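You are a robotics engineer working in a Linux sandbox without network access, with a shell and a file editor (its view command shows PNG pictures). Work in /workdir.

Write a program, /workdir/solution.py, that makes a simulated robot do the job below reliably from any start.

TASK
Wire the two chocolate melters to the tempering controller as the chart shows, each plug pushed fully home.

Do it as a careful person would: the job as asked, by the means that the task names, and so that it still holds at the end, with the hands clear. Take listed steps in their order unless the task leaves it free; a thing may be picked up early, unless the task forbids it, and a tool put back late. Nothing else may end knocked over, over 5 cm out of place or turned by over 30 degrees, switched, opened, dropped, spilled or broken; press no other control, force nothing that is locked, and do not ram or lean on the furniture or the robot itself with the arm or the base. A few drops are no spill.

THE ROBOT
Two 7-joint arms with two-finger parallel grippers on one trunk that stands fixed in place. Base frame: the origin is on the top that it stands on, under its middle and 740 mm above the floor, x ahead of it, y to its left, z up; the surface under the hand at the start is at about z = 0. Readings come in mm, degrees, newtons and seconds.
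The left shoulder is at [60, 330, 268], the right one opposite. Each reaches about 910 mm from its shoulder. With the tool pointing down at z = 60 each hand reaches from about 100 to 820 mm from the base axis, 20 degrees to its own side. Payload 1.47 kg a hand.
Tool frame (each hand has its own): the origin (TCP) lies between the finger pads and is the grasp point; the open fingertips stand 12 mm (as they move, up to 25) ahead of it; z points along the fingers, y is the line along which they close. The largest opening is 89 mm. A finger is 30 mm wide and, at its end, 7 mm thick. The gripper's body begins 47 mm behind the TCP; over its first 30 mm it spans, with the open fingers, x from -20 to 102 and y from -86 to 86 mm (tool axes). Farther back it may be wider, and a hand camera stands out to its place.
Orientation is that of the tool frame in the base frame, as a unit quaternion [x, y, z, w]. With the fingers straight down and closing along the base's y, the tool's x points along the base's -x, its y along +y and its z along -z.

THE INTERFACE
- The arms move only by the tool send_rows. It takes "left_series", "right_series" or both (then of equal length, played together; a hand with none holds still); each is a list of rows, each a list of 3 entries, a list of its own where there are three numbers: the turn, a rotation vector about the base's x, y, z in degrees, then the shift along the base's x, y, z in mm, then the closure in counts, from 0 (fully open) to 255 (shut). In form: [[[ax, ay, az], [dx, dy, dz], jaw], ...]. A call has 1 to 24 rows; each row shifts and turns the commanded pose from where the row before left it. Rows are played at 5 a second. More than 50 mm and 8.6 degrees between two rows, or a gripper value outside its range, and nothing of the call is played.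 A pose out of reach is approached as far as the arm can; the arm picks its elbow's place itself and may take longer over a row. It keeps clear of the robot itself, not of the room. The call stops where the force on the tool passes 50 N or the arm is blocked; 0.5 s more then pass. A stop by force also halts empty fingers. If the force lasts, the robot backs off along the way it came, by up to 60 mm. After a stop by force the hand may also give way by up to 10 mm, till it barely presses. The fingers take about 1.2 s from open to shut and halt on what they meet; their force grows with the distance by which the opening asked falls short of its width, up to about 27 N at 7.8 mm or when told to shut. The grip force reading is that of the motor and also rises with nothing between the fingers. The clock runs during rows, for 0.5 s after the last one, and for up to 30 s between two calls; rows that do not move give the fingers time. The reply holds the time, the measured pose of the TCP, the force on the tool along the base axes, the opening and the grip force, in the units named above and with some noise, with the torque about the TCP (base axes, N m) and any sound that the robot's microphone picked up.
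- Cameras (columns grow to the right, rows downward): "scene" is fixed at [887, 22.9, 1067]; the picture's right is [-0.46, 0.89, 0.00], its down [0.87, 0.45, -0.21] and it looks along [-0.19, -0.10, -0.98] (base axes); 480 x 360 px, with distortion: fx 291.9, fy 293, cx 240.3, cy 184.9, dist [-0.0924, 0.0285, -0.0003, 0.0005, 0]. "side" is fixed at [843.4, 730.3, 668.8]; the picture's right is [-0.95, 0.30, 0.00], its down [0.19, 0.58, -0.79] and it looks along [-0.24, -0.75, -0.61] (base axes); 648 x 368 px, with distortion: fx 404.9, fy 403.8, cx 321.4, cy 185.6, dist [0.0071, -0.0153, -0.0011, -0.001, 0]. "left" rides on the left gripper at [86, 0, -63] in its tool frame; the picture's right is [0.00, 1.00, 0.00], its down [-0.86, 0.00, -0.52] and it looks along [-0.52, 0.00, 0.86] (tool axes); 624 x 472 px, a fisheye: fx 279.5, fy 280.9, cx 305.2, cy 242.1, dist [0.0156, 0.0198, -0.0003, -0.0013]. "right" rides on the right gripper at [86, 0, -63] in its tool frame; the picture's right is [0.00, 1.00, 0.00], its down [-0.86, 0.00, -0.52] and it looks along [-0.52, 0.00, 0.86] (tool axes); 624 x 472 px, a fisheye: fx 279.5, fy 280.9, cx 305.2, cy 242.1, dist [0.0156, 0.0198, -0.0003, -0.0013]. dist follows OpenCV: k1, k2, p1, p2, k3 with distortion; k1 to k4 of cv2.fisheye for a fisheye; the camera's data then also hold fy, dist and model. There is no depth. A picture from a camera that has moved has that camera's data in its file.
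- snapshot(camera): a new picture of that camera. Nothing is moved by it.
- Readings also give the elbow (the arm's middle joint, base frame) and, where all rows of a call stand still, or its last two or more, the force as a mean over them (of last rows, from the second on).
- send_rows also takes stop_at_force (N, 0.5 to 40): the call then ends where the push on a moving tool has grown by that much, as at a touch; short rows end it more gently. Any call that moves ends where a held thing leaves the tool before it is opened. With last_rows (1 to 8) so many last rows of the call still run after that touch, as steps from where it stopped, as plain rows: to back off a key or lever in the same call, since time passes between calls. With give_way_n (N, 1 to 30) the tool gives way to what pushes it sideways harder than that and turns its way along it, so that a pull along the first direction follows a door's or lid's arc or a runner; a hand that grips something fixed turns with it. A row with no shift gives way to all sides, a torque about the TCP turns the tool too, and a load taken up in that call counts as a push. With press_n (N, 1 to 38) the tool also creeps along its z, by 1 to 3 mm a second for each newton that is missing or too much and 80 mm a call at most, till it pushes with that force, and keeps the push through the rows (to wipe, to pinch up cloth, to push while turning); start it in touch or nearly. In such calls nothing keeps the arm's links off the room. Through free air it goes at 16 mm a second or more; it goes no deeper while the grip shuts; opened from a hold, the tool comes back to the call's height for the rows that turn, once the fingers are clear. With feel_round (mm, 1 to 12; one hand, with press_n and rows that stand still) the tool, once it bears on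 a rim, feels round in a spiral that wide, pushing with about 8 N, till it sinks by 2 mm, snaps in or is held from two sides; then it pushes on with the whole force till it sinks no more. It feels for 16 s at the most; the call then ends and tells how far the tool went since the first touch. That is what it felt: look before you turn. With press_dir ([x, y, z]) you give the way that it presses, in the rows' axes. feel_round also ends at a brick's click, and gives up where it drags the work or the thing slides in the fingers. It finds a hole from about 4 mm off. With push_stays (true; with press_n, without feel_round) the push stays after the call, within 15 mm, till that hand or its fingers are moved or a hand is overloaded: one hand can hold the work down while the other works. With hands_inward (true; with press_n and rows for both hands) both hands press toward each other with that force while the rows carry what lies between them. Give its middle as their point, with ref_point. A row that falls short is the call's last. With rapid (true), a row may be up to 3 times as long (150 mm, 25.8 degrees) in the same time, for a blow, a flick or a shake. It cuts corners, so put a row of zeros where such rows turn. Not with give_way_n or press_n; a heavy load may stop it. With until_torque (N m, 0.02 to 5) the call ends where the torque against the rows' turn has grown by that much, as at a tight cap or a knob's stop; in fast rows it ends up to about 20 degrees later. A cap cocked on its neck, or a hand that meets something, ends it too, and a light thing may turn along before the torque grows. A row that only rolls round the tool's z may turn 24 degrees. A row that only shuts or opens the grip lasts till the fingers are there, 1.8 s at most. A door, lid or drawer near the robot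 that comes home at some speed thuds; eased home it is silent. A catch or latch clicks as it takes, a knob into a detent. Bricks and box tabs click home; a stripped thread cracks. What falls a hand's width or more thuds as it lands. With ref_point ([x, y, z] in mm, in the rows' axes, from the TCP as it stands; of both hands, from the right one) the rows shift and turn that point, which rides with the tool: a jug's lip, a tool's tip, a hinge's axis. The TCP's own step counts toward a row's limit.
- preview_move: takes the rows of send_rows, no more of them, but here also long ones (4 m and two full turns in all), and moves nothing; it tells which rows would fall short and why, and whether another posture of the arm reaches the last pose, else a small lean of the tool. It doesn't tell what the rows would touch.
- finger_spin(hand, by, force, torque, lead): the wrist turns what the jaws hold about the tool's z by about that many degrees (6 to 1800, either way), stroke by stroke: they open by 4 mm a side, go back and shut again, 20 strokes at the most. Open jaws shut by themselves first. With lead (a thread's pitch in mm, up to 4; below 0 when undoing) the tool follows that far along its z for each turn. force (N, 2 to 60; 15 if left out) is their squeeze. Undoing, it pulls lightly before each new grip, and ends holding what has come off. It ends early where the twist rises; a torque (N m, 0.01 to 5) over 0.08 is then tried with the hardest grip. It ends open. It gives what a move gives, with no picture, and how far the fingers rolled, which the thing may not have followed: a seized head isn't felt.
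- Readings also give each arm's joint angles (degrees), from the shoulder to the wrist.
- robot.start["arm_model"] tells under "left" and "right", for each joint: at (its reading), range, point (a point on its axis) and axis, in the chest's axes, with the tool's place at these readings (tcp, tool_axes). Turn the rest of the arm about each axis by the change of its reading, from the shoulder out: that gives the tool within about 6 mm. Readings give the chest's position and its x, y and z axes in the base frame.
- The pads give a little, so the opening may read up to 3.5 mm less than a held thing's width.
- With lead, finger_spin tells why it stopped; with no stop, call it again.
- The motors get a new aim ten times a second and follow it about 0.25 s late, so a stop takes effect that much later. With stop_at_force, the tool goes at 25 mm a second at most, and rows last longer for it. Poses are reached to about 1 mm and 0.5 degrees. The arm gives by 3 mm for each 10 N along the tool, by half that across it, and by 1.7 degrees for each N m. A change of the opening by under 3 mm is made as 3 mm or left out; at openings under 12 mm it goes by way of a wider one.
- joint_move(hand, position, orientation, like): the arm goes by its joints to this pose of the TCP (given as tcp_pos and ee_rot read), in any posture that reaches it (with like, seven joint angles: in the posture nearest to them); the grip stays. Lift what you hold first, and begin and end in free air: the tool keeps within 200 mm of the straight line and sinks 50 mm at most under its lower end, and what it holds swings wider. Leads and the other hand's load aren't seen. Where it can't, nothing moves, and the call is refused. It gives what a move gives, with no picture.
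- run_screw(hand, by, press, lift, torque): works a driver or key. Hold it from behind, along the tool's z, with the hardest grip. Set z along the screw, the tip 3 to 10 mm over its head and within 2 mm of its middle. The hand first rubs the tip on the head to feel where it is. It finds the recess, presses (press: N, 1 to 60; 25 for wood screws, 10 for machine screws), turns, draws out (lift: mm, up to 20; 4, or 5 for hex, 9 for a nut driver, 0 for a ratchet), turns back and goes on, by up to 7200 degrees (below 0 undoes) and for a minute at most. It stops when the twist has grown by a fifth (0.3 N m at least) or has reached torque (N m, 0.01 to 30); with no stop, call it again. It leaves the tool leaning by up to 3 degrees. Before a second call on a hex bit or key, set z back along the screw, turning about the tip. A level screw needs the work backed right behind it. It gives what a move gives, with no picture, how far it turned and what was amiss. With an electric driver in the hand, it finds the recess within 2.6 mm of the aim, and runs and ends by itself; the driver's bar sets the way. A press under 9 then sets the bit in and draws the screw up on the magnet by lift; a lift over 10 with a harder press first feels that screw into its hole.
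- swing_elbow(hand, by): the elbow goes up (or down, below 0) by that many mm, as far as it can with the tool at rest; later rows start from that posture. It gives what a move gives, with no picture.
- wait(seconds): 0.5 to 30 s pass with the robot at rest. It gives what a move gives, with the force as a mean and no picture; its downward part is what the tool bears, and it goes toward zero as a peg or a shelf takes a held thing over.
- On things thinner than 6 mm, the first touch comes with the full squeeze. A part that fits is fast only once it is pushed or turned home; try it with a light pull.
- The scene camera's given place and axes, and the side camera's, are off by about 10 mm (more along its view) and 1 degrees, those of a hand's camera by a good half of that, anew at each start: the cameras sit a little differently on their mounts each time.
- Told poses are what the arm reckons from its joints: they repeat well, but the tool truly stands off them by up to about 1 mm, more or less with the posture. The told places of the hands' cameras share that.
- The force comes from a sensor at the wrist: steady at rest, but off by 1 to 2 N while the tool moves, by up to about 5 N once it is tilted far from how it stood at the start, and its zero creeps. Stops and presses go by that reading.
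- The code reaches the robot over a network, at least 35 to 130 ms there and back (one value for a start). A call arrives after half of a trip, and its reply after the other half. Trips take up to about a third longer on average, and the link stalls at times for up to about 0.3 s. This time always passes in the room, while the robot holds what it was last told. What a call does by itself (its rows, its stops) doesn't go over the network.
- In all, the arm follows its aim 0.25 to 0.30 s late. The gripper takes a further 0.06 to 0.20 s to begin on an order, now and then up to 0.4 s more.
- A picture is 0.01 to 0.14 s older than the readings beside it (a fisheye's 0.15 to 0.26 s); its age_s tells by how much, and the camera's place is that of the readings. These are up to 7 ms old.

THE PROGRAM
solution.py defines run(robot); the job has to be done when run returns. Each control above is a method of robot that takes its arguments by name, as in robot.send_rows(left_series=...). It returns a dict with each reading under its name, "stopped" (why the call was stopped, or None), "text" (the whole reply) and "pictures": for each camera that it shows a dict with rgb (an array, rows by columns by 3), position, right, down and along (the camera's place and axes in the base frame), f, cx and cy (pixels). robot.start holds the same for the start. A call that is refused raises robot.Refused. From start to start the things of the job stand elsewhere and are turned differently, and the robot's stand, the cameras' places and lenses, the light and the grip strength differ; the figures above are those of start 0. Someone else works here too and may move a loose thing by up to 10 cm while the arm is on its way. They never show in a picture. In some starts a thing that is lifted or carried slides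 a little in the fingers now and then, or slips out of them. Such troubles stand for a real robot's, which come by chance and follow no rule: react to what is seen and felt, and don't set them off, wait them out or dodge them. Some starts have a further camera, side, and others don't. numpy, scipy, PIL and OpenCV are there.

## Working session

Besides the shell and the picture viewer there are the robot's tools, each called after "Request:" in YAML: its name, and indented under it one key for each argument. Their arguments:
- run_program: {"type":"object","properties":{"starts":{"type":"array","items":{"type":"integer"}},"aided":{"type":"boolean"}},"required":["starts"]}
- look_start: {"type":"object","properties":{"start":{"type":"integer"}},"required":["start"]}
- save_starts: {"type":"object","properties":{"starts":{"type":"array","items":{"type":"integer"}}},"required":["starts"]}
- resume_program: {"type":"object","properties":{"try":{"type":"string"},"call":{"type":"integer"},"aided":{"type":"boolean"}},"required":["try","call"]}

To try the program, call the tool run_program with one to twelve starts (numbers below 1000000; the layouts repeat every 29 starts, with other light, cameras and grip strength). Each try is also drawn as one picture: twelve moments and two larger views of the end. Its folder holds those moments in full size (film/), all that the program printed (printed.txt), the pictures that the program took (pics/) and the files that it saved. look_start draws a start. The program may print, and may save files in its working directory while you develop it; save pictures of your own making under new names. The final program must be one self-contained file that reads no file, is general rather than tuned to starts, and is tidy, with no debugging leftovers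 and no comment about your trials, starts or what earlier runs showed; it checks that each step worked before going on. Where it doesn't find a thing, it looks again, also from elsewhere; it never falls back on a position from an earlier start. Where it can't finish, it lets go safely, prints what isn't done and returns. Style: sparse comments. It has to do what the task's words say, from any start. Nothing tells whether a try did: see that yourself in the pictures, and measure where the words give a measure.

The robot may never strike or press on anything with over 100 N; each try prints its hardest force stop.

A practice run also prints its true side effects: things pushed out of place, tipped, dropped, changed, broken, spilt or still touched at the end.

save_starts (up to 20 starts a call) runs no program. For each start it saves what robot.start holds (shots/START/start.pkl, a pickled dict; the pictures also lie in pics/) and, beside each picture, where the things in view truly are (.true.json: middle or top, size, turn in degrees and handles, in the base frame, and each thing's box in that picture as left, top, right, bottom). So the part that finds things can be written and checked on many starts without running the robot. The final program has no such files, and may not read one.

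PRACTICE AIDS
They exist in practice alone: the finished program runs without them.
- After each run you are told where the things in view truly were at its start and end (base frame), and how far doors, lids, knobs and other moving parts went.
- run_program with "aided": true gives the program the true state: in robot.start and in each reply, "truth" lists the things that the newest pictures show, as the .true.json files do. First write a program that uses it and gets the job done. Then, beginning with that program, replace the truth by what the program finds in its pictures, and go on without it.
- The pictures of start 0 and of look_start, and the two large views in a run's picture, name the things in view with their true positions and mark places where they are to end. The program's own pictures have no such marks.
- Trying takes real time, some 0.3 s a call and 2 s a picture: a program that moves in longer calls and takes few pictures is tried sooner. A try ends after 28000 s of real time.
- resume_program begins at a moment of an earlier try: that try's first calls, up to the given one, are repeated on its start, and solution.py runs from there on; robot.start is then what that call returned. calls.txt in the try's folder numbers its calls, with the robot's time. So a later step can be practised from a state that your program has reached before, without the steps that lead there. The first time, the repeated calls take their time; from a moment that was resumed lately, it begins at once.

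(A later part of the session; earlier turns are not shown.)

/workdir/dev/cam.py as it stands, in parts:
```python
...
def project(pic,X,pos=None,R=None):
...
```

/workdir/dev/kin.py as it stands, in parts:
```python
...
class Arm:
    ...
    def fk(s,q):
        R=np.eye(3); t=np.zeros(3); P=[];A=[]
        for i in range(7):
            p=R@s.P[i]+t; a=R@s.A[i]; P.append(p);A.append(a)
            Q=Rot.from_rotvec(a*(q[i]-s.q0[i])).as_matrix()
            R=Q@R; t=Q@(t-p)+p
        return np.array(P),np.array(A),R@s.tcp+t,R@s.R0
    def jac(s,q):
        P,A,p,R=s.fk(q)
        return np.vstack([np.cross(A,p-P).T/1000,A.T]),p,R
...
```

View /workdir/tmp/m.png

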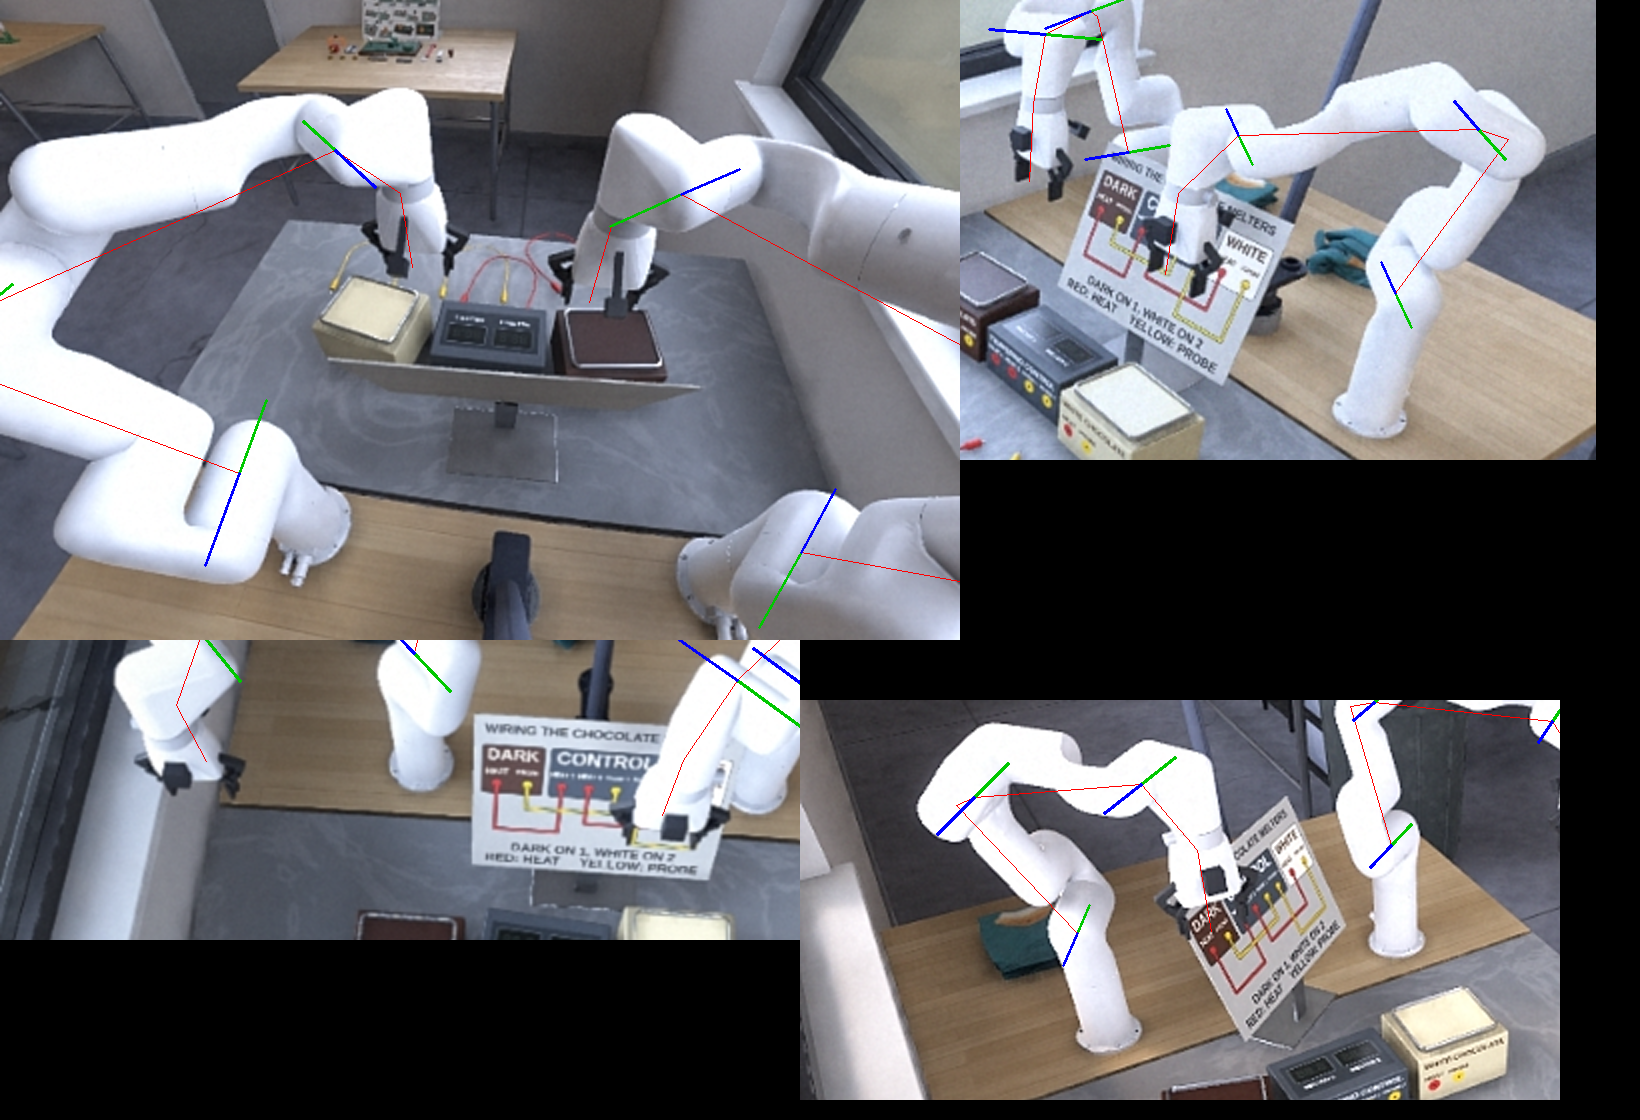

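View /workdir/tmp/m2.png

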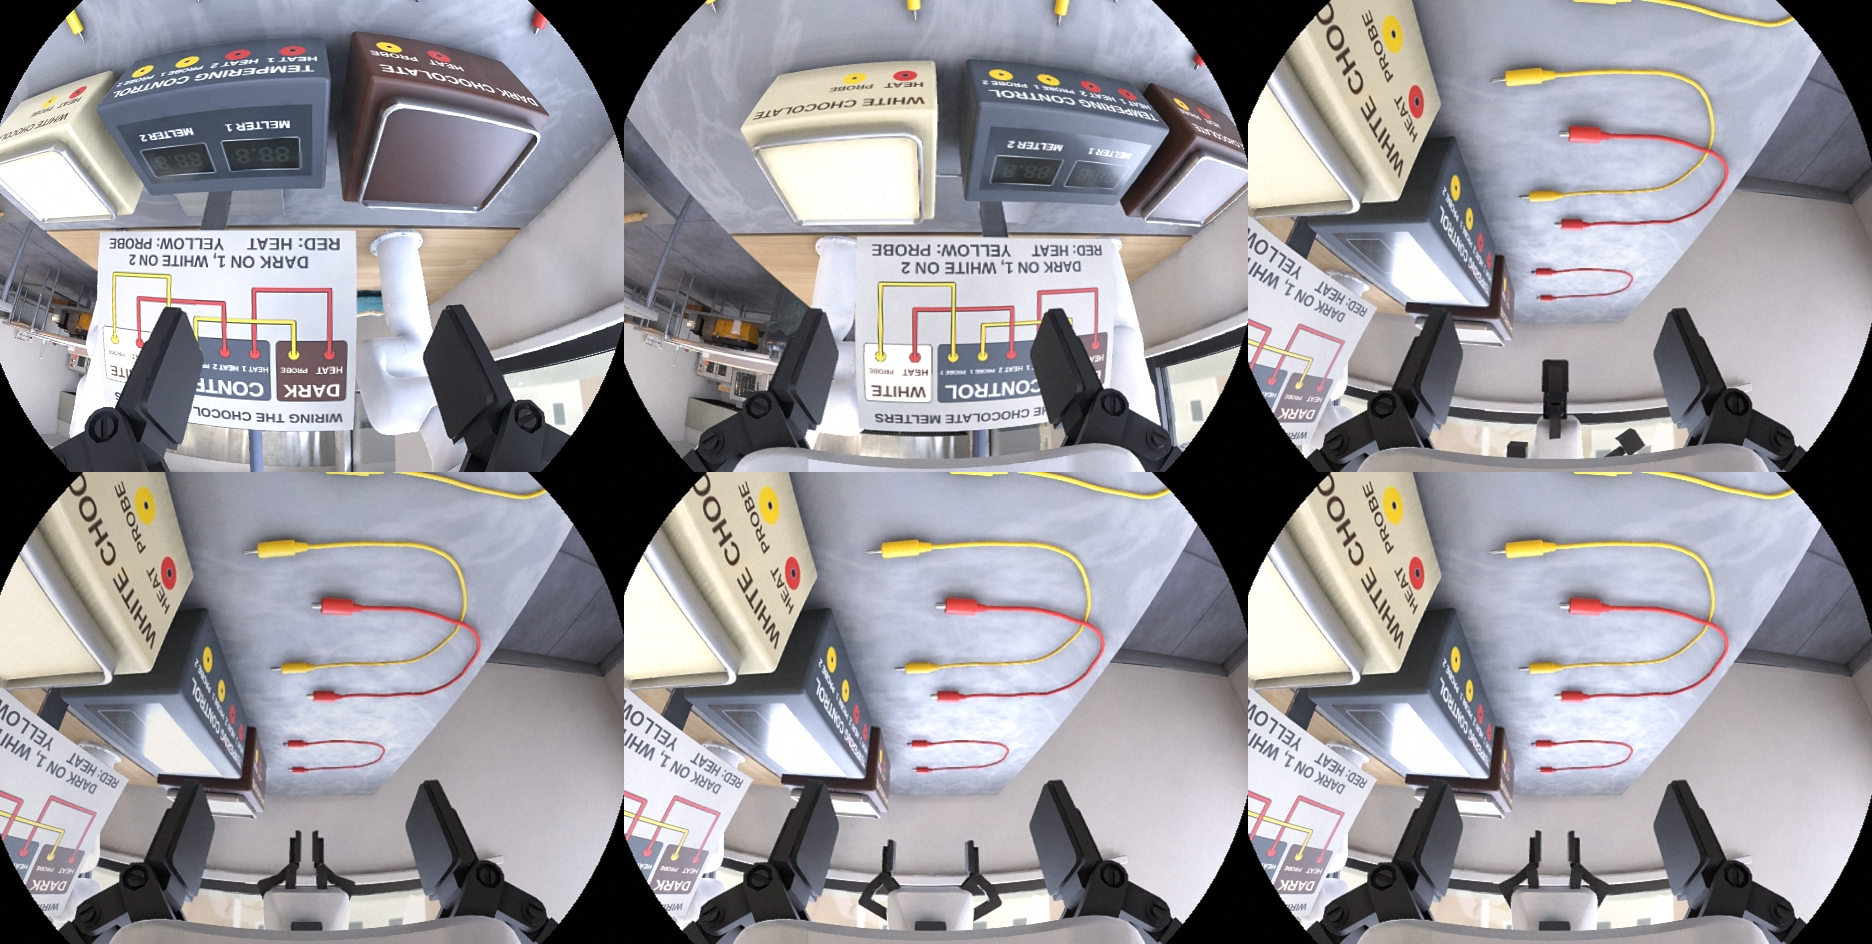

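```bash
cd /workdir; mkdir -p src; cat > src/arm.py <<'E'
# ---------------------------------------------------------------- arm model

# link, centre (ahead, inward, up from the shoulder, all joints at zero), radius
LINK_BALLS = np.array([
    [0, 0, 0, 0, 52], [0, 0, 45, 0, 50],
    [1, 0, 85, 0, 46], [1, 0, 85, 45, 46], [1, 0, 85, 90, 48], [1, 0, 85, 130, 50],
    [1, 0, 45, 130, 52], [1, 0, 0, 50, 50], [1, 0, 0, 90, 52], [1, 0, 0, 130, 52],
    [1, 0, 0, 170, 52], [1, 0, 0, 210, 52],
    [2, 10, -20, 245, 55], [2, 30, -45, 270, 55], [2, 52, -50, 293, 52],
    [3, 52, 10, 293, 50], [3, 52, 55, 293, 50], [3, 95, 55, 285, 52], [3, 130, 35, 255, 54],
    [3, 130, 10, 210, 52], [3, 130, 0, 165, 48], [3, 130, 0, 120, 46],
    [4, 130, 0, 80, 46], [4, 130, 30, 40, 42], [4, 130, 55, -5, 40], [4, 130, 55, -50, 42],
    [5, 130, 0, -50, 46], [5, 130, -25, -50, 44], [5, 170, 0, -50, 48], [5, 206, 0, -35, 48],
    [5, 206, 0, -80, 46], [5, 206, 0, -125, 44]], float)
# centre in the tool frame, radius
HAND_BALLS = np.array([[0, 0, -130, 48], [0, 22, -85, 38], [0, -22, -85, 38], [0, 52, -58, 24],
                       [0, -52, -58, 24], [92, 0, -72, 28], [60, 0, -110, 25]], float)


def turn(vec):
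    return cv2.Rodrigues(np.asarray(vec, float))[0]


def turn_between(R0, R1):
    return Rotation.from_matrix(R1 @ R0.T).as_rotvec()


def tool_down(yaw, lean=0.0, roll=0.0):
    """Fingers down, camera toward `yaw`; a positive lean tips the wrist to the camera's side."""
    return Rotation.from_euler("ZYX", [yaw, lean, 180 + roll], degrees=True).as_matrix()


class Arm:
    def __init__(self, start, side):
        model, chest = start["arm_model"][side], np.array(start["chest position"])
        self.inward = 1.0 if side == "right" else -1.0
        self.at = np.radians(model["at"])
        self.low, self.high = np.radians(model["range"]).T
        self.points = np.array(model["point"]) + chest
        self.axes = np.array(model["axis"]) / np.linalg.norm(model["axis"], axis=1)[:, None]
        self.tcp = np.array(model["tcp"]) + chest
        self.tool = Rotation.from_matrix(np.array(model["tool_axes"]).T).as_matrix()
        self.link = LINK_BALLS[:, 0].astype(int)
        R, t = self.links(np.zeros(7))
        centres = self.points[1] + LINK_BALLS[:, 1:4] * [1, self.inward, 1]
        centres = np.einsum("nji,nj->ni", R[self.link], centres - t[self.link])
        self.centres = np.vstack([centres, self.tcp + HAND_BALLS[:, :3] @ self.tool.T])
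        self.link = np.r_[self.link, [6] * len(HAND_BALLS)]
        self.radii = np.r_[LINK_BALLS[:, 4], HAND_BALLS[:, 3]]

    def links(self, q):
        R, t = np.empty((7, 3, 3)), np.empty((7, 3))
        Ri, ti = np.eye(3), np.zeros(3)
        for i in range(7):
            step = turn(self.axes[i] * (q[i] - self.at[i]))
            ti = Ri @ (self.points[i] - step @ self.points[i]) + ti
            Ri = Ri @ step
            R[i], t[i] = Ri, ti
        return R, t

    def pose(self, q):
        R, t = self.links(q)
        return R[6] @ self.tcp + t[6], R[6] @ self.tool

    def balls(self, q):
        R, t = self.links(q)
        return np.einsum("nij,nj->ni", R[self.link], self.centres) + t[self.link]

    def solve(self, q, p, R, held=(), rounds=40):
        """Least joint motion from q to the pose, as the robot's own rows do; None if out of reach."""
        q = q.copy()
        for _ in range(rounds):
            Rl, tl = self.links(q)
            tcp = Rl[6] @ self.tcp + tl[6]
            err = np.r_[(p - tcp) / 1000, cv2.Rodrigues(R @ (Rl[6] @ self.tool).T)[0].ravel()]
            if err @ err < 1e-7:
                return q
            axes = np.einsum("nij,nj->ni", Rl, self.axes)
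            lever = (tcp - np.einsum("nij,nj->ni", Rl, self.points) - tl) / 1000
            J = np.vstack([np.cross(axes, lever).T, axes.T])
            J[:, list(held)] = 0
            for _ in range(2):
                dq = J.T @ np.linalg.solve(J @ J.T + 1e-5 * np.eye(6), err)
                dq *= min(1, 0.3 / (np.abs(dq).max() + 1e-12))
                stuck = ((q <= self.low) & (dq < 0)) | ((q >= self.high) & (dq > 0))
                if not stuck.any():
                    break
                J[:, stuck] = 0
            q = np.clip(q + dq, self.low, self.high)
        return None
E
cat > src/head.py <<'E'
import itertools

import cv2
import numpy as np
from scipy import ndimage
from scipy.optimize import least_squares
from scipy.spatial.transform import Rotation

E
cat > tmp/a.py <<'E'
import sys,pickle; sys.path.insert(0,'dev')
from cam import *
exec(open('src/head.py').read()+open('src/arm.py').read())
ims=[]
for s,c,box in((25,'scene',(0,40,480,360)),(8,'side',(330,0,648,230)),(20,'side',(0,0,380,200)),(19,'side',(330,0,648,200))):
    st=pickle.load(open(f'shots/{s}/start.pkl','rb')); pic=st['pictures'][c]; k=1.6 if s==25 else 2.2
    im=cv2.resize(pic['rgb'],None,fx=k,fy=k,interpolation=cv2.INTER_CUBIC)
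    pt=lambda X:tuple(int(v) for v in project(pic,X)*k+0.5)
    for h in('left','right'):
        a=Arm(st,h)
        for b,r,l in zip(a.balls(a.at),a.radii,a.link):
            z=(b-pic['position'])@pic['along']
            cv2.circle(im,pt(b),int(r*pic['f']/z*k),[(255,0,0),(0,160,0),(0,0,255)][l%3],1)
    im=im[int(box[1]*k):int(box[3]*k),int(box[0]*k):int(box[2]*k)]; ims.append(im)
M=np.zeros((960,1540,3),np.uint8)
for im,(x,y) in zip(ims,((0,0),(840,0),(0,515),(840,515))): M[y:y+im.shape[0],x:x+im.shape[1]]=im
cv2.imwrite('tmp/m.png',M[...,::-1])
E
python3 tmp/a.py
```

```text
Traceback (most recent call last):
  File "/workdir/tmp/a.py", line 13, in <module>
    cv2.circle(im,pt(b),int(r*pic['f']/z*k),[(255,0,0),(0,160,0),(0,0,255)][l%3],1)
    ~~~~~~~~~~^^^^^^^^^^^^^^^^^^^^^^^^^^^^^^^^^^^^^^^^^^^^^^^^^^^^^^^^^^^^^^^^^^^^^
cv2.error: OpenCV(4.12.0) /io/opencv/modules/imgproc/src/drawing.cpp:1912: error: (-215:Assertion failed) radius >= 0 && thickness <= MAX_THICKNESS && 0 <= shift && shift <= XY_SHIFT in function 'circle'
```

View /workdir/tmp/m.png

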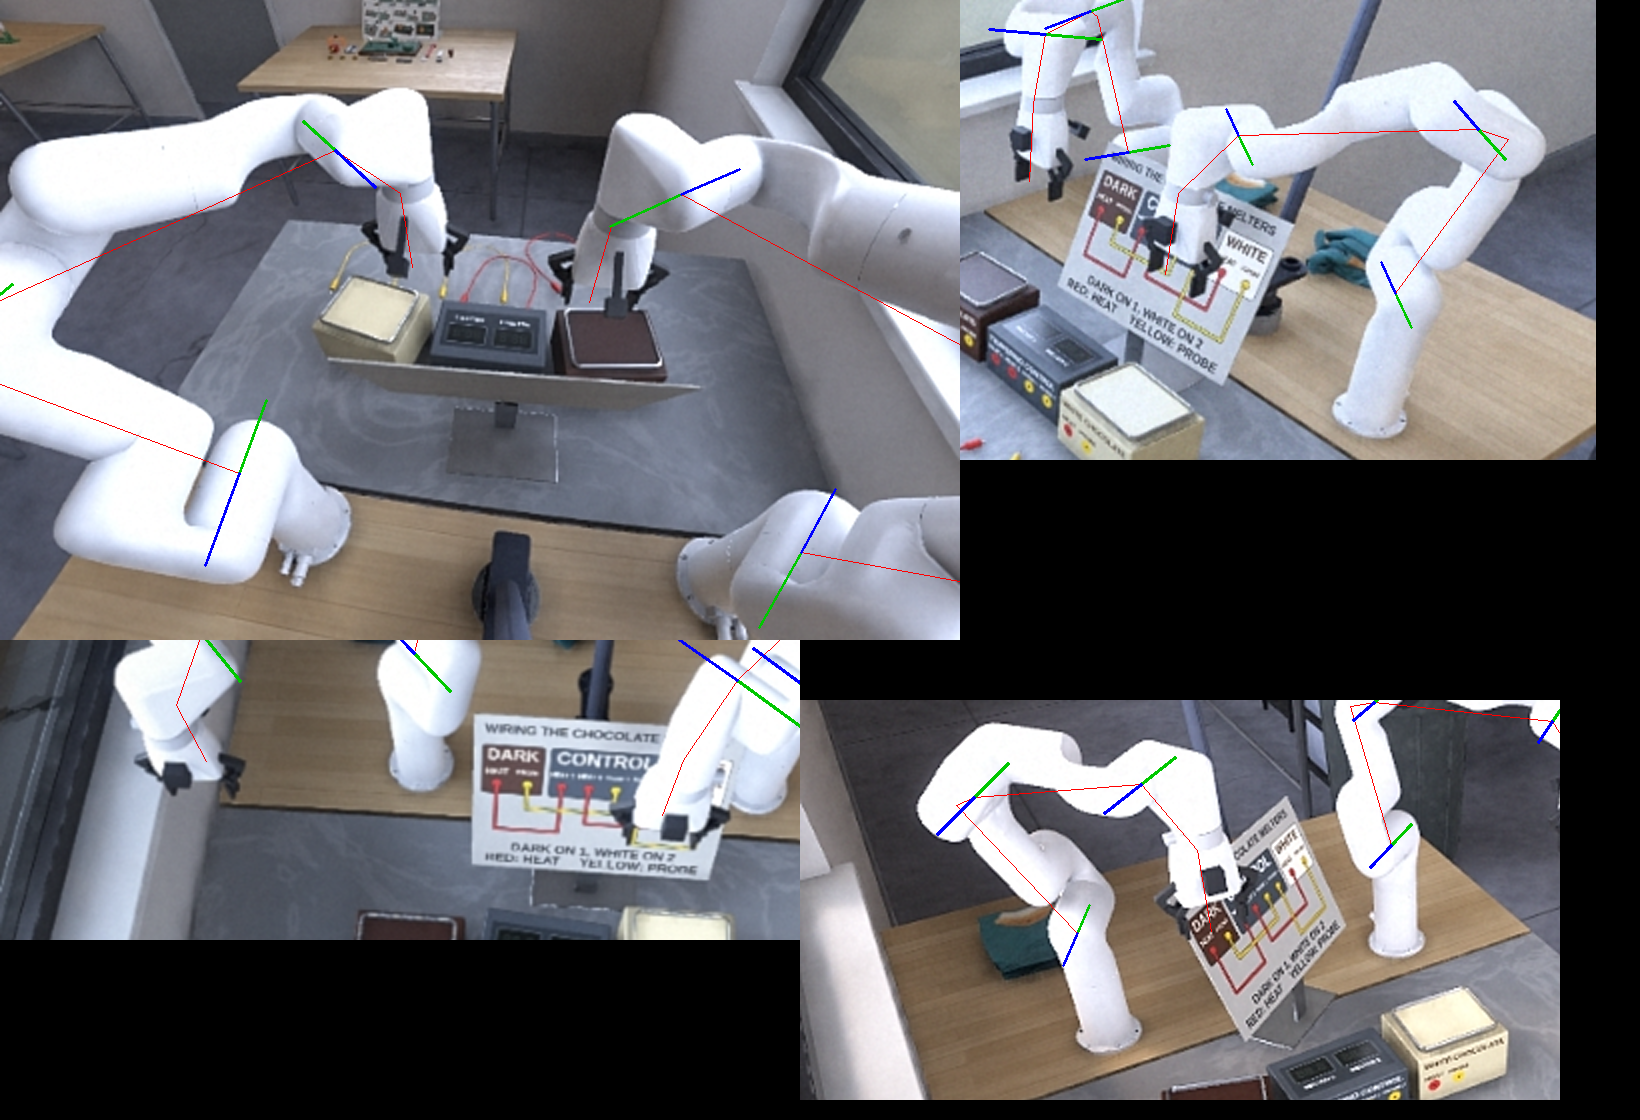

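```bash
cd /workdir; sed -i 's/            cv2.circle(im,pt(b)/            if z>150: cv2.circle(im,pt(b)/' tmp/a.py; rm tmp/m.png; python3 tmp/a.py
```

```text
(no output)
```

View /workdir/tmp/m.png

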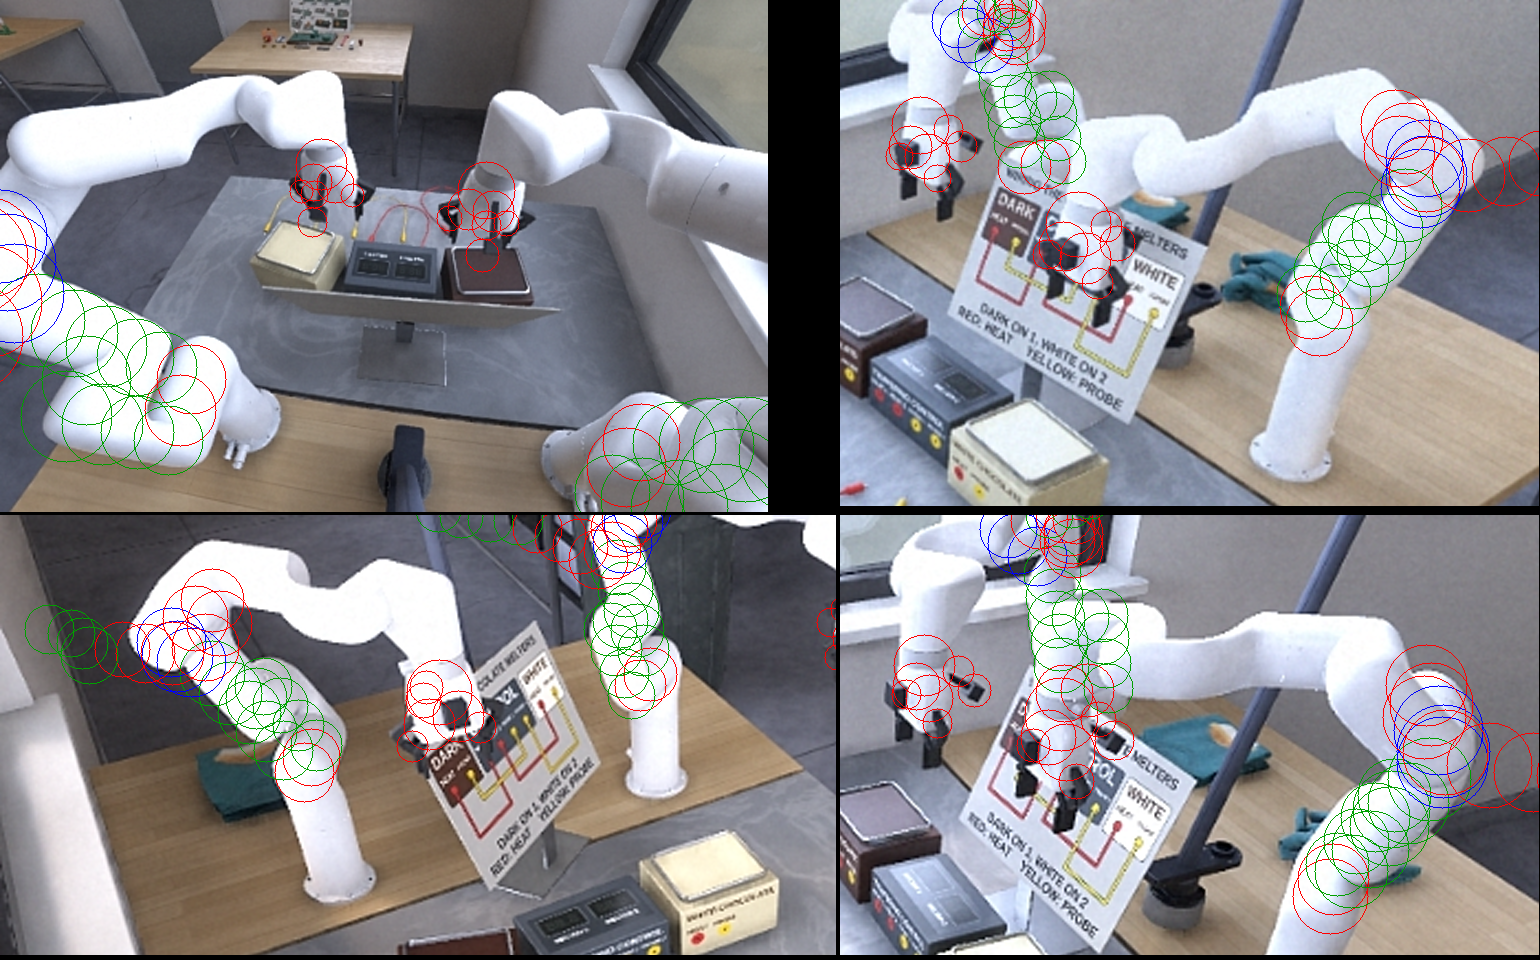

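```bash
cd /workdir; cat > tmp/b.py <<'E'
import sys; sys.path.insert(0,'dev')
from kin import *
np.set_printoptions(precision=1,suppress=True,linewidth=160)
st=pickle.load(open('shots/0/start.pkl','rb'))
for h in('right','left'):
  for q in([0,0,0,180,0,0,0],):
    P,A,p,R=Arm(st,h).fk(np.radians(q)); print(h,q,(P-P[1]).tolist().__repr__()[:0],P-P[1],A,p-P[1],R.T,sep='\n')
E
python3 tmp/b.py | tr '\n' ' '
```

```text
right [0, 0, 0, 180, 0, 0, 0]  [[  -0.     0.     0. ]  [   0.     0.     0. ]  [   0.     0.1  293. ]  [  52.5    0.   293. ]  [ 130.    -0.   -49.5]  [ 130.    -0.   -49.5]  [ 206.    -0.1 -146.5]] [[ 0.  0.  1.]  [-0.  1.  0.]  [ 0. -0.  1.]  [-0.  1.  0.]  [-0. -0. -1.]  [ 0.  1. -0.]  [ 0.  0. -1.]] [ 206.1   -0.1 -296.3] [[ 1.  0.  0.]  [ 0. -1. -0.]  [ 0.  0. -1.]] left [0, 0, 0, 180, 0, 0, 0]  [[   0.     0.     0. ]  [   0.     0.     0. ]  [   0.    -0.   293.1]  [  52.5    0.   293. ]  [ 130.1   -0.   -49.6]  [ 130.1   -0.   -49.6]  [ 206.    -0.1 -146.6]] [[ 0.  0. -1.]  [ 0.  1.  0.]  [ 0.  0. -1.]  [ 0.  1. -0.]  [ 0.  0.  1.]  [ 0.  1. -0.]  [-0.  0.  1.]] [ 206.    -0.1 -296.3] [[ 1. -0.  0.]  [-0. -1.  0.]  [ 0. -0. -1.]] 
```

```bash
cd /workdir; sed -i 's/R, t = self.links(np.zeros(7))/R, t = self.links(np.radians([0, 0, 0, 180, 0, 0, 0]))/; s/all joints at zero)/arm upright and folded)/' src/arm.py; sed -i 's/^cv2.imwrite.*/cv2.imwrite("tmp\/m.png",cv2.resize(M,None,fx=.7,fy=.7,interpolation=cv2.INTER_AREA)[...,::-1])/' tmp/a.py; rm tmp/m.png; python3 tmp/a.py
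cat > tmp/b.py <<'E'
import sys,pickle,json; sys.path.insert(0,'dev')
exec(open('src/head.py').read()+open('src/arm.py').read())
def chart_dist(ch,X):
    a=np.radians(ch['yaw']); ey=np.array([np.cos(a),np.sin(a),0]); n=np.array([np.sin(a),-np.cos(a),0]); tl=np.radians(27)
    dn=n*np.sin(tl)-np.array([0,0,np.cos(tl)]); top=np.array([ch['centre'][0],ch['centre'][1],379])-n*68
    d=X-top; u=np.clip(d@ey,-210,210); v=np.clip(d@dn,0,300)
    return np.linalg.norm(d-u[:,None]*ey-v[:,None]*dn,axis=1)
def best(a,p,R,ch,yw,flip):
    b=-99
    for j3 in (0,15,30,45,60,75,90):
        q=np.radians([150,-40,j3-180,90,0,60,0.] if flip else [-20,40,j3,90,0,60,0.]); q=np.clip(q,a.low,a.high)
        q=a.solve(q,p,R,held=[2])
        if q is None or q[3]<np.radians(22): continue
        X=a.balls(q); b=max(b,min((chart_dist(ch,X)-a.radii).min(),(X[:,1]-a.radii).min()-yw))
    return int(b)
for s in range(29):
    if s in(20,21):continue
    st=pickle.load(open(f'shots/{s}/start.pkl','rb')); T={}
    for c in st['pictures']:
        for x in json.load(open(f'shots/{s}/pics/000_{c}.true.json'))['things']: T[(x['name'],tuple(x['centre']))]=x
    T=list(T.values()); g=lambda n:[x for x in T if n in x['name']]
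    ch=g('chart')[0]; yw=g('controller')[0]['centre'][1]-640
    arms={h:Arm(st,h) for h in('right','left')}
    tg=[]
    for n,d,offs in(('brown',80,(13,65)),('controller',70,(-78,-26,26,78)),('cream',80,(-65,-13))):
        b=g(n)[0]; a=np.radians(b['yaw']-90); nn=np.array([np.cos(a),np.sin(a),0]); e=np.array([-np.sin(a),np.cos(a),0])
        for o in offs: tg.append((np.array([*b['centre'][:2],47])+nn*(d+45)+e*o,b['yaw']-90))
    pl=[(np.array([*x['centre'][:2],15.]),x['yaw']-90) for x in g('plug')]
    f=lambda L,fl:' '.join(str(max(best(arms[h],p,tool_down(y),ch,yw,fl) for h in('right','left'))).rjust(3) for p,y in L)
    print(str(s).rjust(2),f(tg,0),'|',f(pl,0),'|| flipped',f(tg,1),'|',f(pl,1),flush=True)
E
time python3 tmp/b.py
```

```text
 0  76  76  73  65  51  30  47  52 |  58  25  48  52  72  76  50  46 || flipped 130 141 144 144 130 112 124 124 | 137 103 124 124 131 131 130 123
 1  86  88  88  81  68  48  46  53 |  88  63  11  54  91  88  87  33 || flipped 145 141 146 152 148 131 122 129 | 142 143  92 130 140 139 146  88
 2  14  15 112 130 151 169 179 181 |  -7 117 179 179  17 -13 146 179 || flipped  78  69  42  18 175 179 205 228 |   4  -8 253 254  73  50 185 215
 3  19  18  16  90 157 156 178 194 | -13 167 215 225  20  21 119 200 || flipped  87  74  46  27   5 156 178 194 |  26 167 235 254  81  91 -33 223
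 4 116 116 127 129 106  86  14  15 | 116 105  21   8 111 117 -32   0 || flipped  91  82  79  81  43  58  77  86 |  81   7  70  82  87  88  26  74
 5  76  75  69  58  43  30  45  46 |  73  68  46  46  74  73  38  42 || flipped 133 134 146 137 124 109 119 119 | 140 144 119 119 127 131 120 119
 6  63  65  51  38  55  70  84  84 |  59  15  85  95  59  59  39  78 || flipped 114 114 129 116 135 149 158 158 | 121  96 158 158 113 114 118 156
 7  39  39  29  40  59  73  80  80 |  38  15  81  80  39  35  36  80 || flipped 100  95 105 122 139 150 154 154 |  99  78 154 154  93  93 118 154
 8 101 101  86  69  52  50  76  89 |  64   3  98 104  93  93  42  53 || flipped 152 146 146 147 126 124 156 168 | 143 -99 175 177 146 158  56 127
 9  95  95 110  94  73  57  25  24 |  97  91   2  20  88  92  57   9 || flipped  88  78  78  82  71  83  98 104 |  79  85  78  95  85  87  51  85
10  73  77  71  54  34  42  51  50 |  77  53  49  52  63  77   8  50 || flipped 131 124 124 125 110 119 123 123 | 124 124 123 123 120 118  91 123
11  95  98  95  88  74  52  26  28 |  97  74  12  33  92  84  35  32 || flipped 153 149 155 158 153 135  98 105 | 150 154  91 105 150 160  78 105
12  35  30  56  78  97 108 110 111 |  18  54  65 110  28  10  88 110 || flipped  79  90  89 161 163 158 186 186 |  96  86 145 186  94  86 169 186
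13  56  53  36  36  57  75  93  94 |  14  45  94 100  54  51  28  88 || flipped 106 107 114 105 139 155 168 168 |  96 122 168 168 101 115 -99 166
14  53  55  40  63  78  88  91  94 |  29  86  78  64  43  43  76  91 || flipped  93 100 120 143 158 160 165 165 |  63 164 157 145 100  97 155 165
15  68  77  75  56  34  32  45  48 |  71  45  49  51  72  80  74  24 || flipped  98  88  86  91  95 108 119 119 |  85  73 119 119  92  95  86 101
16  18   5  79 102 119 128 130 134 |  78 128 128 138   1  -4  81 128 || flipped  73  80  63 183 185 184 203 204 |  43 187 204 204  75  69   0 204
17  90  88  84  69  60  51  61  70 |  98  69  13  68  85 103  22  61 || flipped 115 120 113 115 112 129 139 146 | 113 105  59 145 121 107  79 139
18 123 121 120 120 113  95  60  43 | 120 120 -31  -2 123 121  82 -15 || flipped 181 182 181 175 178 177  70  81 | 179 175  18  72 137 177  -4  62
19  39  35  31  50  73  90 101 102 |   4  62 102 118  25  32  65  99 || flipped 102 101  99  87 156 170 177 177 |  81  28 177 177 101 106 142 177
22  49  50  49  26  37  43  46  48 |  50  15  39  46  46  42  22  46 || flipped  76  67  92 105 115 119 119 119 |  61  85 116 119  79  67 101 119
23 116 112 117 111  97  75  45  25 | 115 107   9  30 116 113  78   7 || flipped 164 174 164 169 168 152  89 100 | 161 169  86 105 168 163 155  83
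24   3   0 105 126 145 157 161 165 | -22  97 163 179   3  -8 147 159 || flipped  48  57  35 187 190 196 199 218 |  50  -3 235 235  51  50 188 235
25  64  63  63  41  38  44  49  49 |  58  43  50  57  55  58  27  48 || flipped  94  84  88 102 114 121 121 121 |  92 120 121 121  82  89  99 121
26  16  10  56  76 100 117 125 127 | -23  61 126 142  13   5  92 124 || flipped  75  84  64  52 182 197 191 201 |  52  39 201 201  79  79 171 201
27  60  60  52  40  37  51  62  65 |  60  33  65  65  58  44  11  63 || flipped 120 115 129 119 116 130 139 139 | 121 111 139 139 108 123  93 139
28  55  50  36  53  75  90  98  99 |  49  32  98  99  35  40  57  80 || flipped 103  99 114 136 154 157 172 172 | 108  92 172 172 112 118 136 160
real	1m21.161s
user	1m17.724s
sys	0m0.156s
```

View /workdir/tmp/m.png

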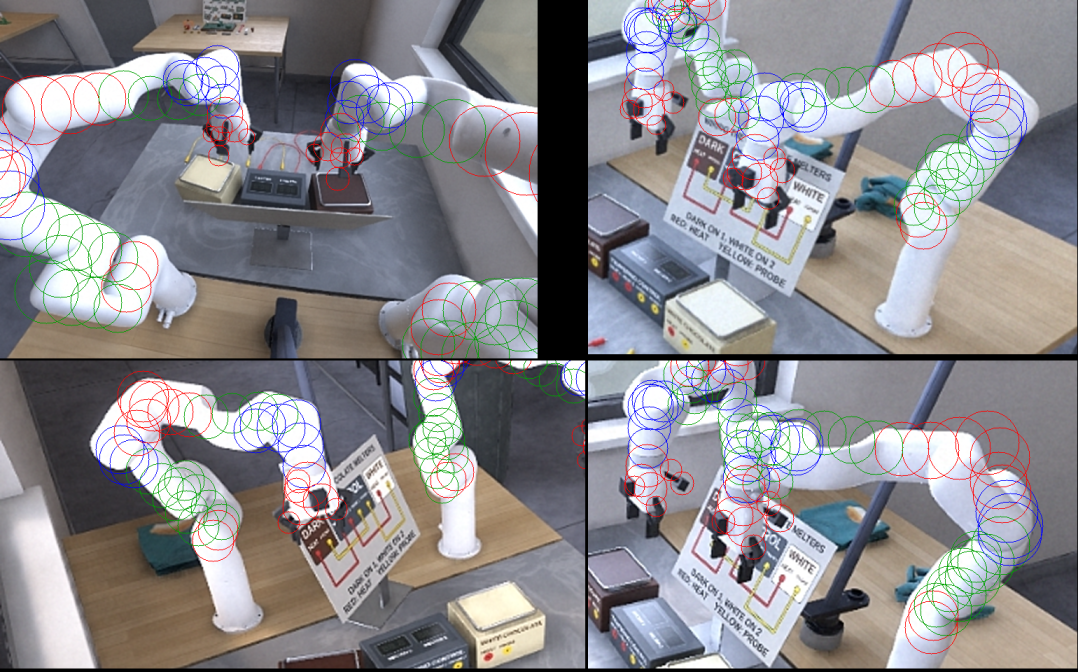

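```bash
cd /workdir; python3 - <<'E'
s=open('src/arm.py').read()
s=s.replace("""    [4, 130, 0, 80, 46], [4, 130, 30, 40, 42], [4, 130, 55, -5, 40], [4, 130, 55, -50, 42],
    [5, 130, 0, -50, 46], [5, 130, -25, -50, 44],""","""    [4, 130, 0, 80, 46], [4, 130, -30, 40, 44], [4, 130, -50, -5, 42], [4, 130, -50, -50, 44],
    [5, 130, 0, -50, 46], [5, 130, 35, -50, 44],""")
open('src/arm.py','w').write(s)
E
cat > src/view.py <<'E'
# ---------------------------------------------------------------- pictures

class View:
    """A picture with its camera. `mount` corrects a hand camera: shift (mm), turn (deg), in its own axes."""

    def __init__(self, pic, mount=None):
        self.pic = pic
        self.rgb = pic["rgb"]
        self.told_pos = np.array(pic["position"], float)
        self.told_axes = Rotation.from_matrix(np.array([pic["right"], pic["down"], pic["along"]])).as_matrix()
        self.set_mount(np.zeros(6) if mount is None else mount)

    def set_mount(self, mount):
        self.pos = self.told_pos + mount[:3] @ self.told_axes
        self.axes = turn(np.radians(mount[3:6])) @ self.told_axes

    def project(self, points):
        pic, d = self.pic, self.pic["dist"]
        c = (np.asarray(points, float) - self.pos) @ self.axes.T
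        if pic["model"] == "fisheye":
            r = np.hypot(c[..., 0], c[..., 1]) + 1e-9
            angle = np.minimum(np.arctan2(r, c[..., 2]), 1.5)
            s = angle ** 2
            k = angle * (1 + s * (d[0] + s * (d[1] + s * (d[2] + s * d[3])))) / r
        else:
            depth = np.maximum(c[..., 2], 1.0)
            s = np.minimum((c[..., 0] ** 2 + c[..., 1] ** 2) / depth ** 2, 1.5)
            k = (1 + s * (d[0] + s * d[1])) / depth
        return np.stack([pic["f"] * c[..., 0] * k + pic["cx"], pic["fy"] * c[..., 1] * k + pic["cy"]], -1)

    def rays(self, pixels):
        pic, d = self.pic, self.pic["dist"]
        xy = (np.asarray(pixels, float) - [pic["cx"], pic["cy"]]) / [pic["f"], pic["fy"]]
        r = np.linalg.norm(xy, axis=-1, keepdims=True) + 1e-9
        angle = r
        for _ in range(10):
            s = angle ** 2
            angle = r / (1 + s * (d[0] + s * (d[1] + s * (d[2] + s * d[3]))))
        return np.concatenate([xy / r * np.sin(angle), np.cos(angle)], -1) @ self.axes

    def on_level(self, pixels, z):
        rays = self.rays(pixels)
        return self.pos + rays * (z - self.pos[2]) / np.minimum(rays[..., 2:], -1e-3)

    def inside(self, pixels):
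        rows, cols = self.rgb.shape[:2]
        u, v = pixels[..., 0], pixels[..., 1]
        ok = (u > 1) & (u < cols - 2) & (v > 1) & (v < rows - 2)
        if self.pic["model"] == "fisheye":
            ok &= np.hypot(u - self.pic["cx"], v - self.pic["cy"]) < 1.1 * self.pic["f"]
        return ok

    def sample(self, points, image=None):
        """Colours at a grid of points in the room, and which of them lie in the picture."""
        pixels = self.project(points).astype(np.float32)
        image = self.rgb.astype(np.float32) if image is None else image
        return cv2.remap(image, pixels[..., 0], pixels[..., 1], cv2.INTER_LINEAR), self.inside(pixels)


def tint(rgb, colour):
    """How clearly each pixel has the colour of the red or the yellow parts: about 0.3 at their edge."""
    r, g, b = np.moveaxis(np.asarray(rgb, np.float32), -1, 0)
    if colour == "red":
        return (r - np.maximum(g, b) - 1.5 * np.maximum(g - b - 15, 0)) / (r + 70)
    return (np.minimum(r, g) - b - 1.5 * np.maximum(r - 1.3 * g, 0)) / (np.maximum(r, g) + 70)


def heading(yaw):
    return np.array([np.cos(np.radians(yaw)), np.sin(np.radians(yaw)), 0.0])


def wrap(degrees):
    return (degrees + 180) % 360 - 180
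E
cat > tmp/ring.py <<'E'
def ring_centre(view, centre, yaw, colour, radius=13.0):
    side, up = heading(yaw + 90), np.array([0, 0, 1.0])
    angles = np.radians(np.arange(0, 360, 6))
    dirs = np.c_[np.cos(angles), np.sin(angles)]
    radii = np.arange(4, 22, 0.25)
    for _ in range(3):
        flat = dirs[:, None] * radii[:, None]
        rgb, seen = view.sample(centre + flat[..., :1] * side + flat[..., 1:] * up)
        inner = np.median(rgb[:, (radii > 6) & (radii < 10)].reshape(-1, 3), 0)
        outer = np.median(rgb[:, (radii > 16) & (radii < 19)].reshape(-1, 3), 0)
        if tint(inner, colour) < 0.25: return None
        axis = inner - outer
        share = (rgb - outer) @ axis / (axis @ axis)
        off = np.linalg.norm(rgb - outer - share[..., None] * axis, axis=-1) / np.linalg.norm(axis)
        edge = []
        for d, s, o, ok in zip(dirs, share, off, seen):
            hits = np.nonzero((s[:-1] >= 0.5) & (s[1:] < 0.5))[0]
            hits = hits[(hits >= 10) & (hits < len(radii) - 12)]
            if len(hits):
                i = hits[0]
                if ok[i + 10] and abs(s[i - 10] - 1) < 0.3 and abs(s[i + 10]) < 0.25 and max(o[i - 10], o[i + 10]) < 0.25:
                    edge.append(d * (radii[i] + 0.25 * (s[i] - 0.5) / (s[i] - s[i + 1])))
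        if len(edge) < 20: return None
        edge = np.array(edge)
        fit = least_squares(lambda x: np.linalg.norm(edge - x[:2], axis=1) - x[2], [0, 0, radius], loss="cauchy", f_scale=0.4)
        centre = centre + fit.x[0] * side + fit.x[1] * up
    return centre, fit.x[2], len(edge), np.median(np.abs(fit.fun))
E
cat > tmp/b.py <<'E'
import sys,pickle,json; sys.path.insert(0,'dev')
exec(open('src/head.py').read()+open('src/arm.py').read()+open('src/view.py').read()+open('tmp/ring.py').read())
np.set_printoptions(precision=2,suppress=True,linewidth=160)
log=pickle.load(open('runs/004_start0/log.pkl','rb'))
S0=np.array([[514.5,-248,47],[516,-196,47],[507.4,-105.8,47],[506.5,-53.8,47],[505.5,-1.8,47],[504.6,50.2,47],[500,145,47],[500,197,47.]]); cols=['red' if c=='r' else 'yellow' for c in 'ryrryyry']; yaws=[-2,-2,1,1,1,1,0,0]
for hand in('right','left'):
  views=[View(r['pictures'][hand]) for t,r in log if t=='snap' and r['cam']==hand and r['tag'] in('cal','survey','chart')]
  x=np.r_[np.zeros(6),S0.ravel()]
  for it in range(3):
    obs=[]
    for k,v in enumerate(views):
        v.set_mount(x[:6])
        for i in range(8):
            c=x[6:].reshape(8,3)[i]
            if it==0:
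                g=np.mgrid[-16:17,-16:17].astype(float); P=c+g[0][...,None]*heading(yaws[i]+90)+g[1][...,None]*np.array([0,0,1.])
                rgb,ok=v.sample(P); m=(tint(rgb,cols[i])>0.33)&ok
                if m.sum()<100: continue
                c=P[m].mean(0)
            o=ring_centre(v,c,yaws[i],cols[i])
            if o and o[2]>40 and o[3]<0.35: obs.append((k,i,v.project(o[0]),o[1],np.linalg.norm(c-v.pos)))
    def res(x):
        for v in views: v.set_mount(x[:6])
        return np.r_[np.concatenate([(views[k].project(x[6+3*i:9+3*i])-uv) for k,i,uv,_,_ in obs]),(x[6:]-S0.ravel())*0.003]
    o=least_squares(res,x,loss='soft_l1',f_scale=0.5); x=o.x
  cov=np.linalg.inv(o.jac.T@o.jac)*np.mean(o.fun**2)
  print(hand,'mount',x[:6],'sd',np.sqrt(np.diag(cov))[:6],'rms',np.sqrt(np.mean(o.fun**2)),np.bincount([o[1] for o in obs]),'radius',np.median([o[3] for o in obs]));print(x[6:].reshape(8,3))
  e=o.fun[:2*len(obs)].reshape(-1,2)
  for k in range(len(views)): print(k,e[[i for i,ob in enumerate(obs) if ob[0]==k]].mean(0),end=' ')
  print()
E
time python3 tmp/b.py
```

```text
right mount [-4.86 -0.19 10.98  0.33 -0.65 -0.24] sd [0.55 0.78 0.37 0.1  0.11 0.08] rms 0.49409779893604283 [8 8 9 9 7 9 5 3] radius 12.156196330618531
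[[ 516.18 -247.7    44.96]
 [ 517.18 -195.78   44.3 ]
 [ 508.44 -105.42   43.88]
 [ 507.26  -53.22   43.54]
 [ 506.19   -0.61   43.32]
 [ 504.8    51.76   42.84]
 [ 501.42  147.44   43.18]
 [ 502.5   198.42   43.97]]
0 [-0.    0.22] 1 [ 0.01 -0.36] 2 [0.27 0.75] 3 [-0.06 -0.57] 4 [ 0.18 -0.53] 5 [0.59 0.15] 6 [-0.63  0.06] 7 [0.09 0.36] 8 [-0.6  -0.14] 
left mount [-3.62 -0.84 -7.19 -0.64 -0.39  0.53] sd [0.92 1.2  0.78 0.15 0.19 0.1 ] rms 0.8721950247124812 [3 6 9 7 9 9 7 8] radius 12.172849053294533
[[ 509.94 -257.34   42.9 ]
 [ 515.23 -198.11   45.21]
 [ 507.32 -106.71   46.07]
 [ 506.22  -54.45   46.29]
 [ 504.98   -2.15   46.32]
 [ 503.98   50.22   46.61]
 [ 499.3   146.95   47.25]
 [ 499.8   198.67   47.83]]
0 [-0.02  0.69] 1 [-0.08 -0.34] 2 [-2.91  0.77] 3 [-0.38 -0.1 ] 4 [-0.09  0.03] 5 [ 0.14 -0.39] 6 [-0.06  0.14] 7 [ 1.66 -0.21] 8 [0.36 0.14] 
real	0m8.199s
user	0m7.109s
sys	0m0.195s
```

```bash
cd /workdir; cat > tmp/b.py <<'E'
import sys,pickle,json; sys.path.insert(0,'dev')
exec(open('src/head.py').read()+open('src/arm.py').read()+open('src/view.py').read())
log=pickle.load(open('runs/003_start0/log.pkl','rb'))
pics=[r['pictures']['right'] for t,r in log if t=='snap right']
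m=np.array([-4.86,-0.19,10.98,0.33,-0.65,-0.24]); ims=[]
for pic,c,yaw in((pics[3],(621,-69,7.5),-1),(pics[3],(581,-11,6),4),(pics[2],(580,-227,7.5),1)):
    v=View(pic,m); g=np.mgrid[-12:12:0.1,-35:35:0.1]
    rgb,_=v.sample(np.array(c)+g[1][...,None]*heading(yaw)+g[0][...,None]*heading(yaw+90)); im=rgb.astype(np.uint8).copy()
    for k in range(-35,35): cv2.line(im,((k+35)*10,0),((k+35)*10,25 if k%10==0 else 14 if k%5==0 else 7),(0,0,0),1)
    ims.append(im)
    t=tint(rgb,'red' if c[2]>7 else 'yellow'); print([round((t[:,j]>t.max()*.5).sum()*.1,1) for j in range(150,700,20)],t.max())
log=pickle.load(open('runs/004_start0/log.pkl','rb'))
pic=[r['pictures']['right'] for t,r in log if t=='snap' and r['tag']=='chart'][0]; v=View(pic,m)
a=np.radians(28); dn=np.array([np.sin(a),0,-np.cos(a)]); g=np.mgrid[-20:340:0.5,-230:230:0.5]
rgb,_=v.sample(np.array([166,20,379])+g[0][...,None]*dn+g[1][...,None]*np.array([0,1,0]))
cv2.imwrite('tmp/m.png',np.hstack([np.vstack(ims),rgb.astype(np.uint8)])[...,::-1])
E
python3 tmp/b.py
```

```text
[np.float64(0.0), np.float64(0.0), np.float64(0.0), np.float64(0.0), np.float64(0.0), np.float64(12.3), np.float64(13.8), np.float64(14.0), np.float64(14.5), np.float64(14.4), np.float64(14.0), np.float64(14.0), np.float64(14.3), np.float64(14.2), np.float64(14.1), np.float64(14.2), np.float64(14.1), np.float64(14.1), np.float64(14.1), np.float64(12.2), np.float64(9.1), np.float64(8.4), np.float64(7.7), np.float64(7.0), np.float64(5.6), np.float64(4.5), np.float64(4.5), np.float64(4.5)] 0.54615384
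[np.float64(0.0), np.float64(0.0), np.float64(0.0), np.float64(0.0), np.float64(0.0), np.float64(9.2), np.float64(11.8), np.float64(12.2), np.float64(12.3), np.float64(12.2), np.float64(12.3), np.float64(12.3), np.float64(12.3), np.float64(12.3), np.float64(12.3), np.float64(12.3), np.float64(12.3), np.float64(12.3), np.float64(12.3), np.float64(12.3), np.float64(10.6), np.float64(8.4), np.float64(7.8), np.float64(7.1), np.float64(6.4), np.float64(4.8), np.float64(3.4), np.float64(3.4)] 0.53598523
[np.float64(0.0), np.float64(0.0), np.float64(7.9), np.float64(13.0), np.float64(14.7), np.float64(15.1), np.float64(15.2), np.float64(15.1), np.float64(15.2), np.float64(15.3), np.float64(15.3), np.float64(15.3), np.float64(15.3), np.float64(15.2), np.float64(15.3), np.float64(15.1), np.float64(15.2), np.float64(15.0), np.float64(13.7), np.float64(10.0), np.float64(7.9), np.float64(7.3), np.float64(6.6), np.float64(5.4), np.float64(4.2), np.float64(4.2), np.float64(4.1), np.float64(4.1)] 0.5472738Traceback (most recent call last):
  File "/workdir/tmp/b.py", line 13, in <module>
    pic=[r['pictures']['right'] for t,r in log if t=='snap' and r['tag']=='chart'][0]; v=View(pic,m)
         ~~~~~~~~~~~~~^^^^^^^^^
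KeyError: 'right'
```

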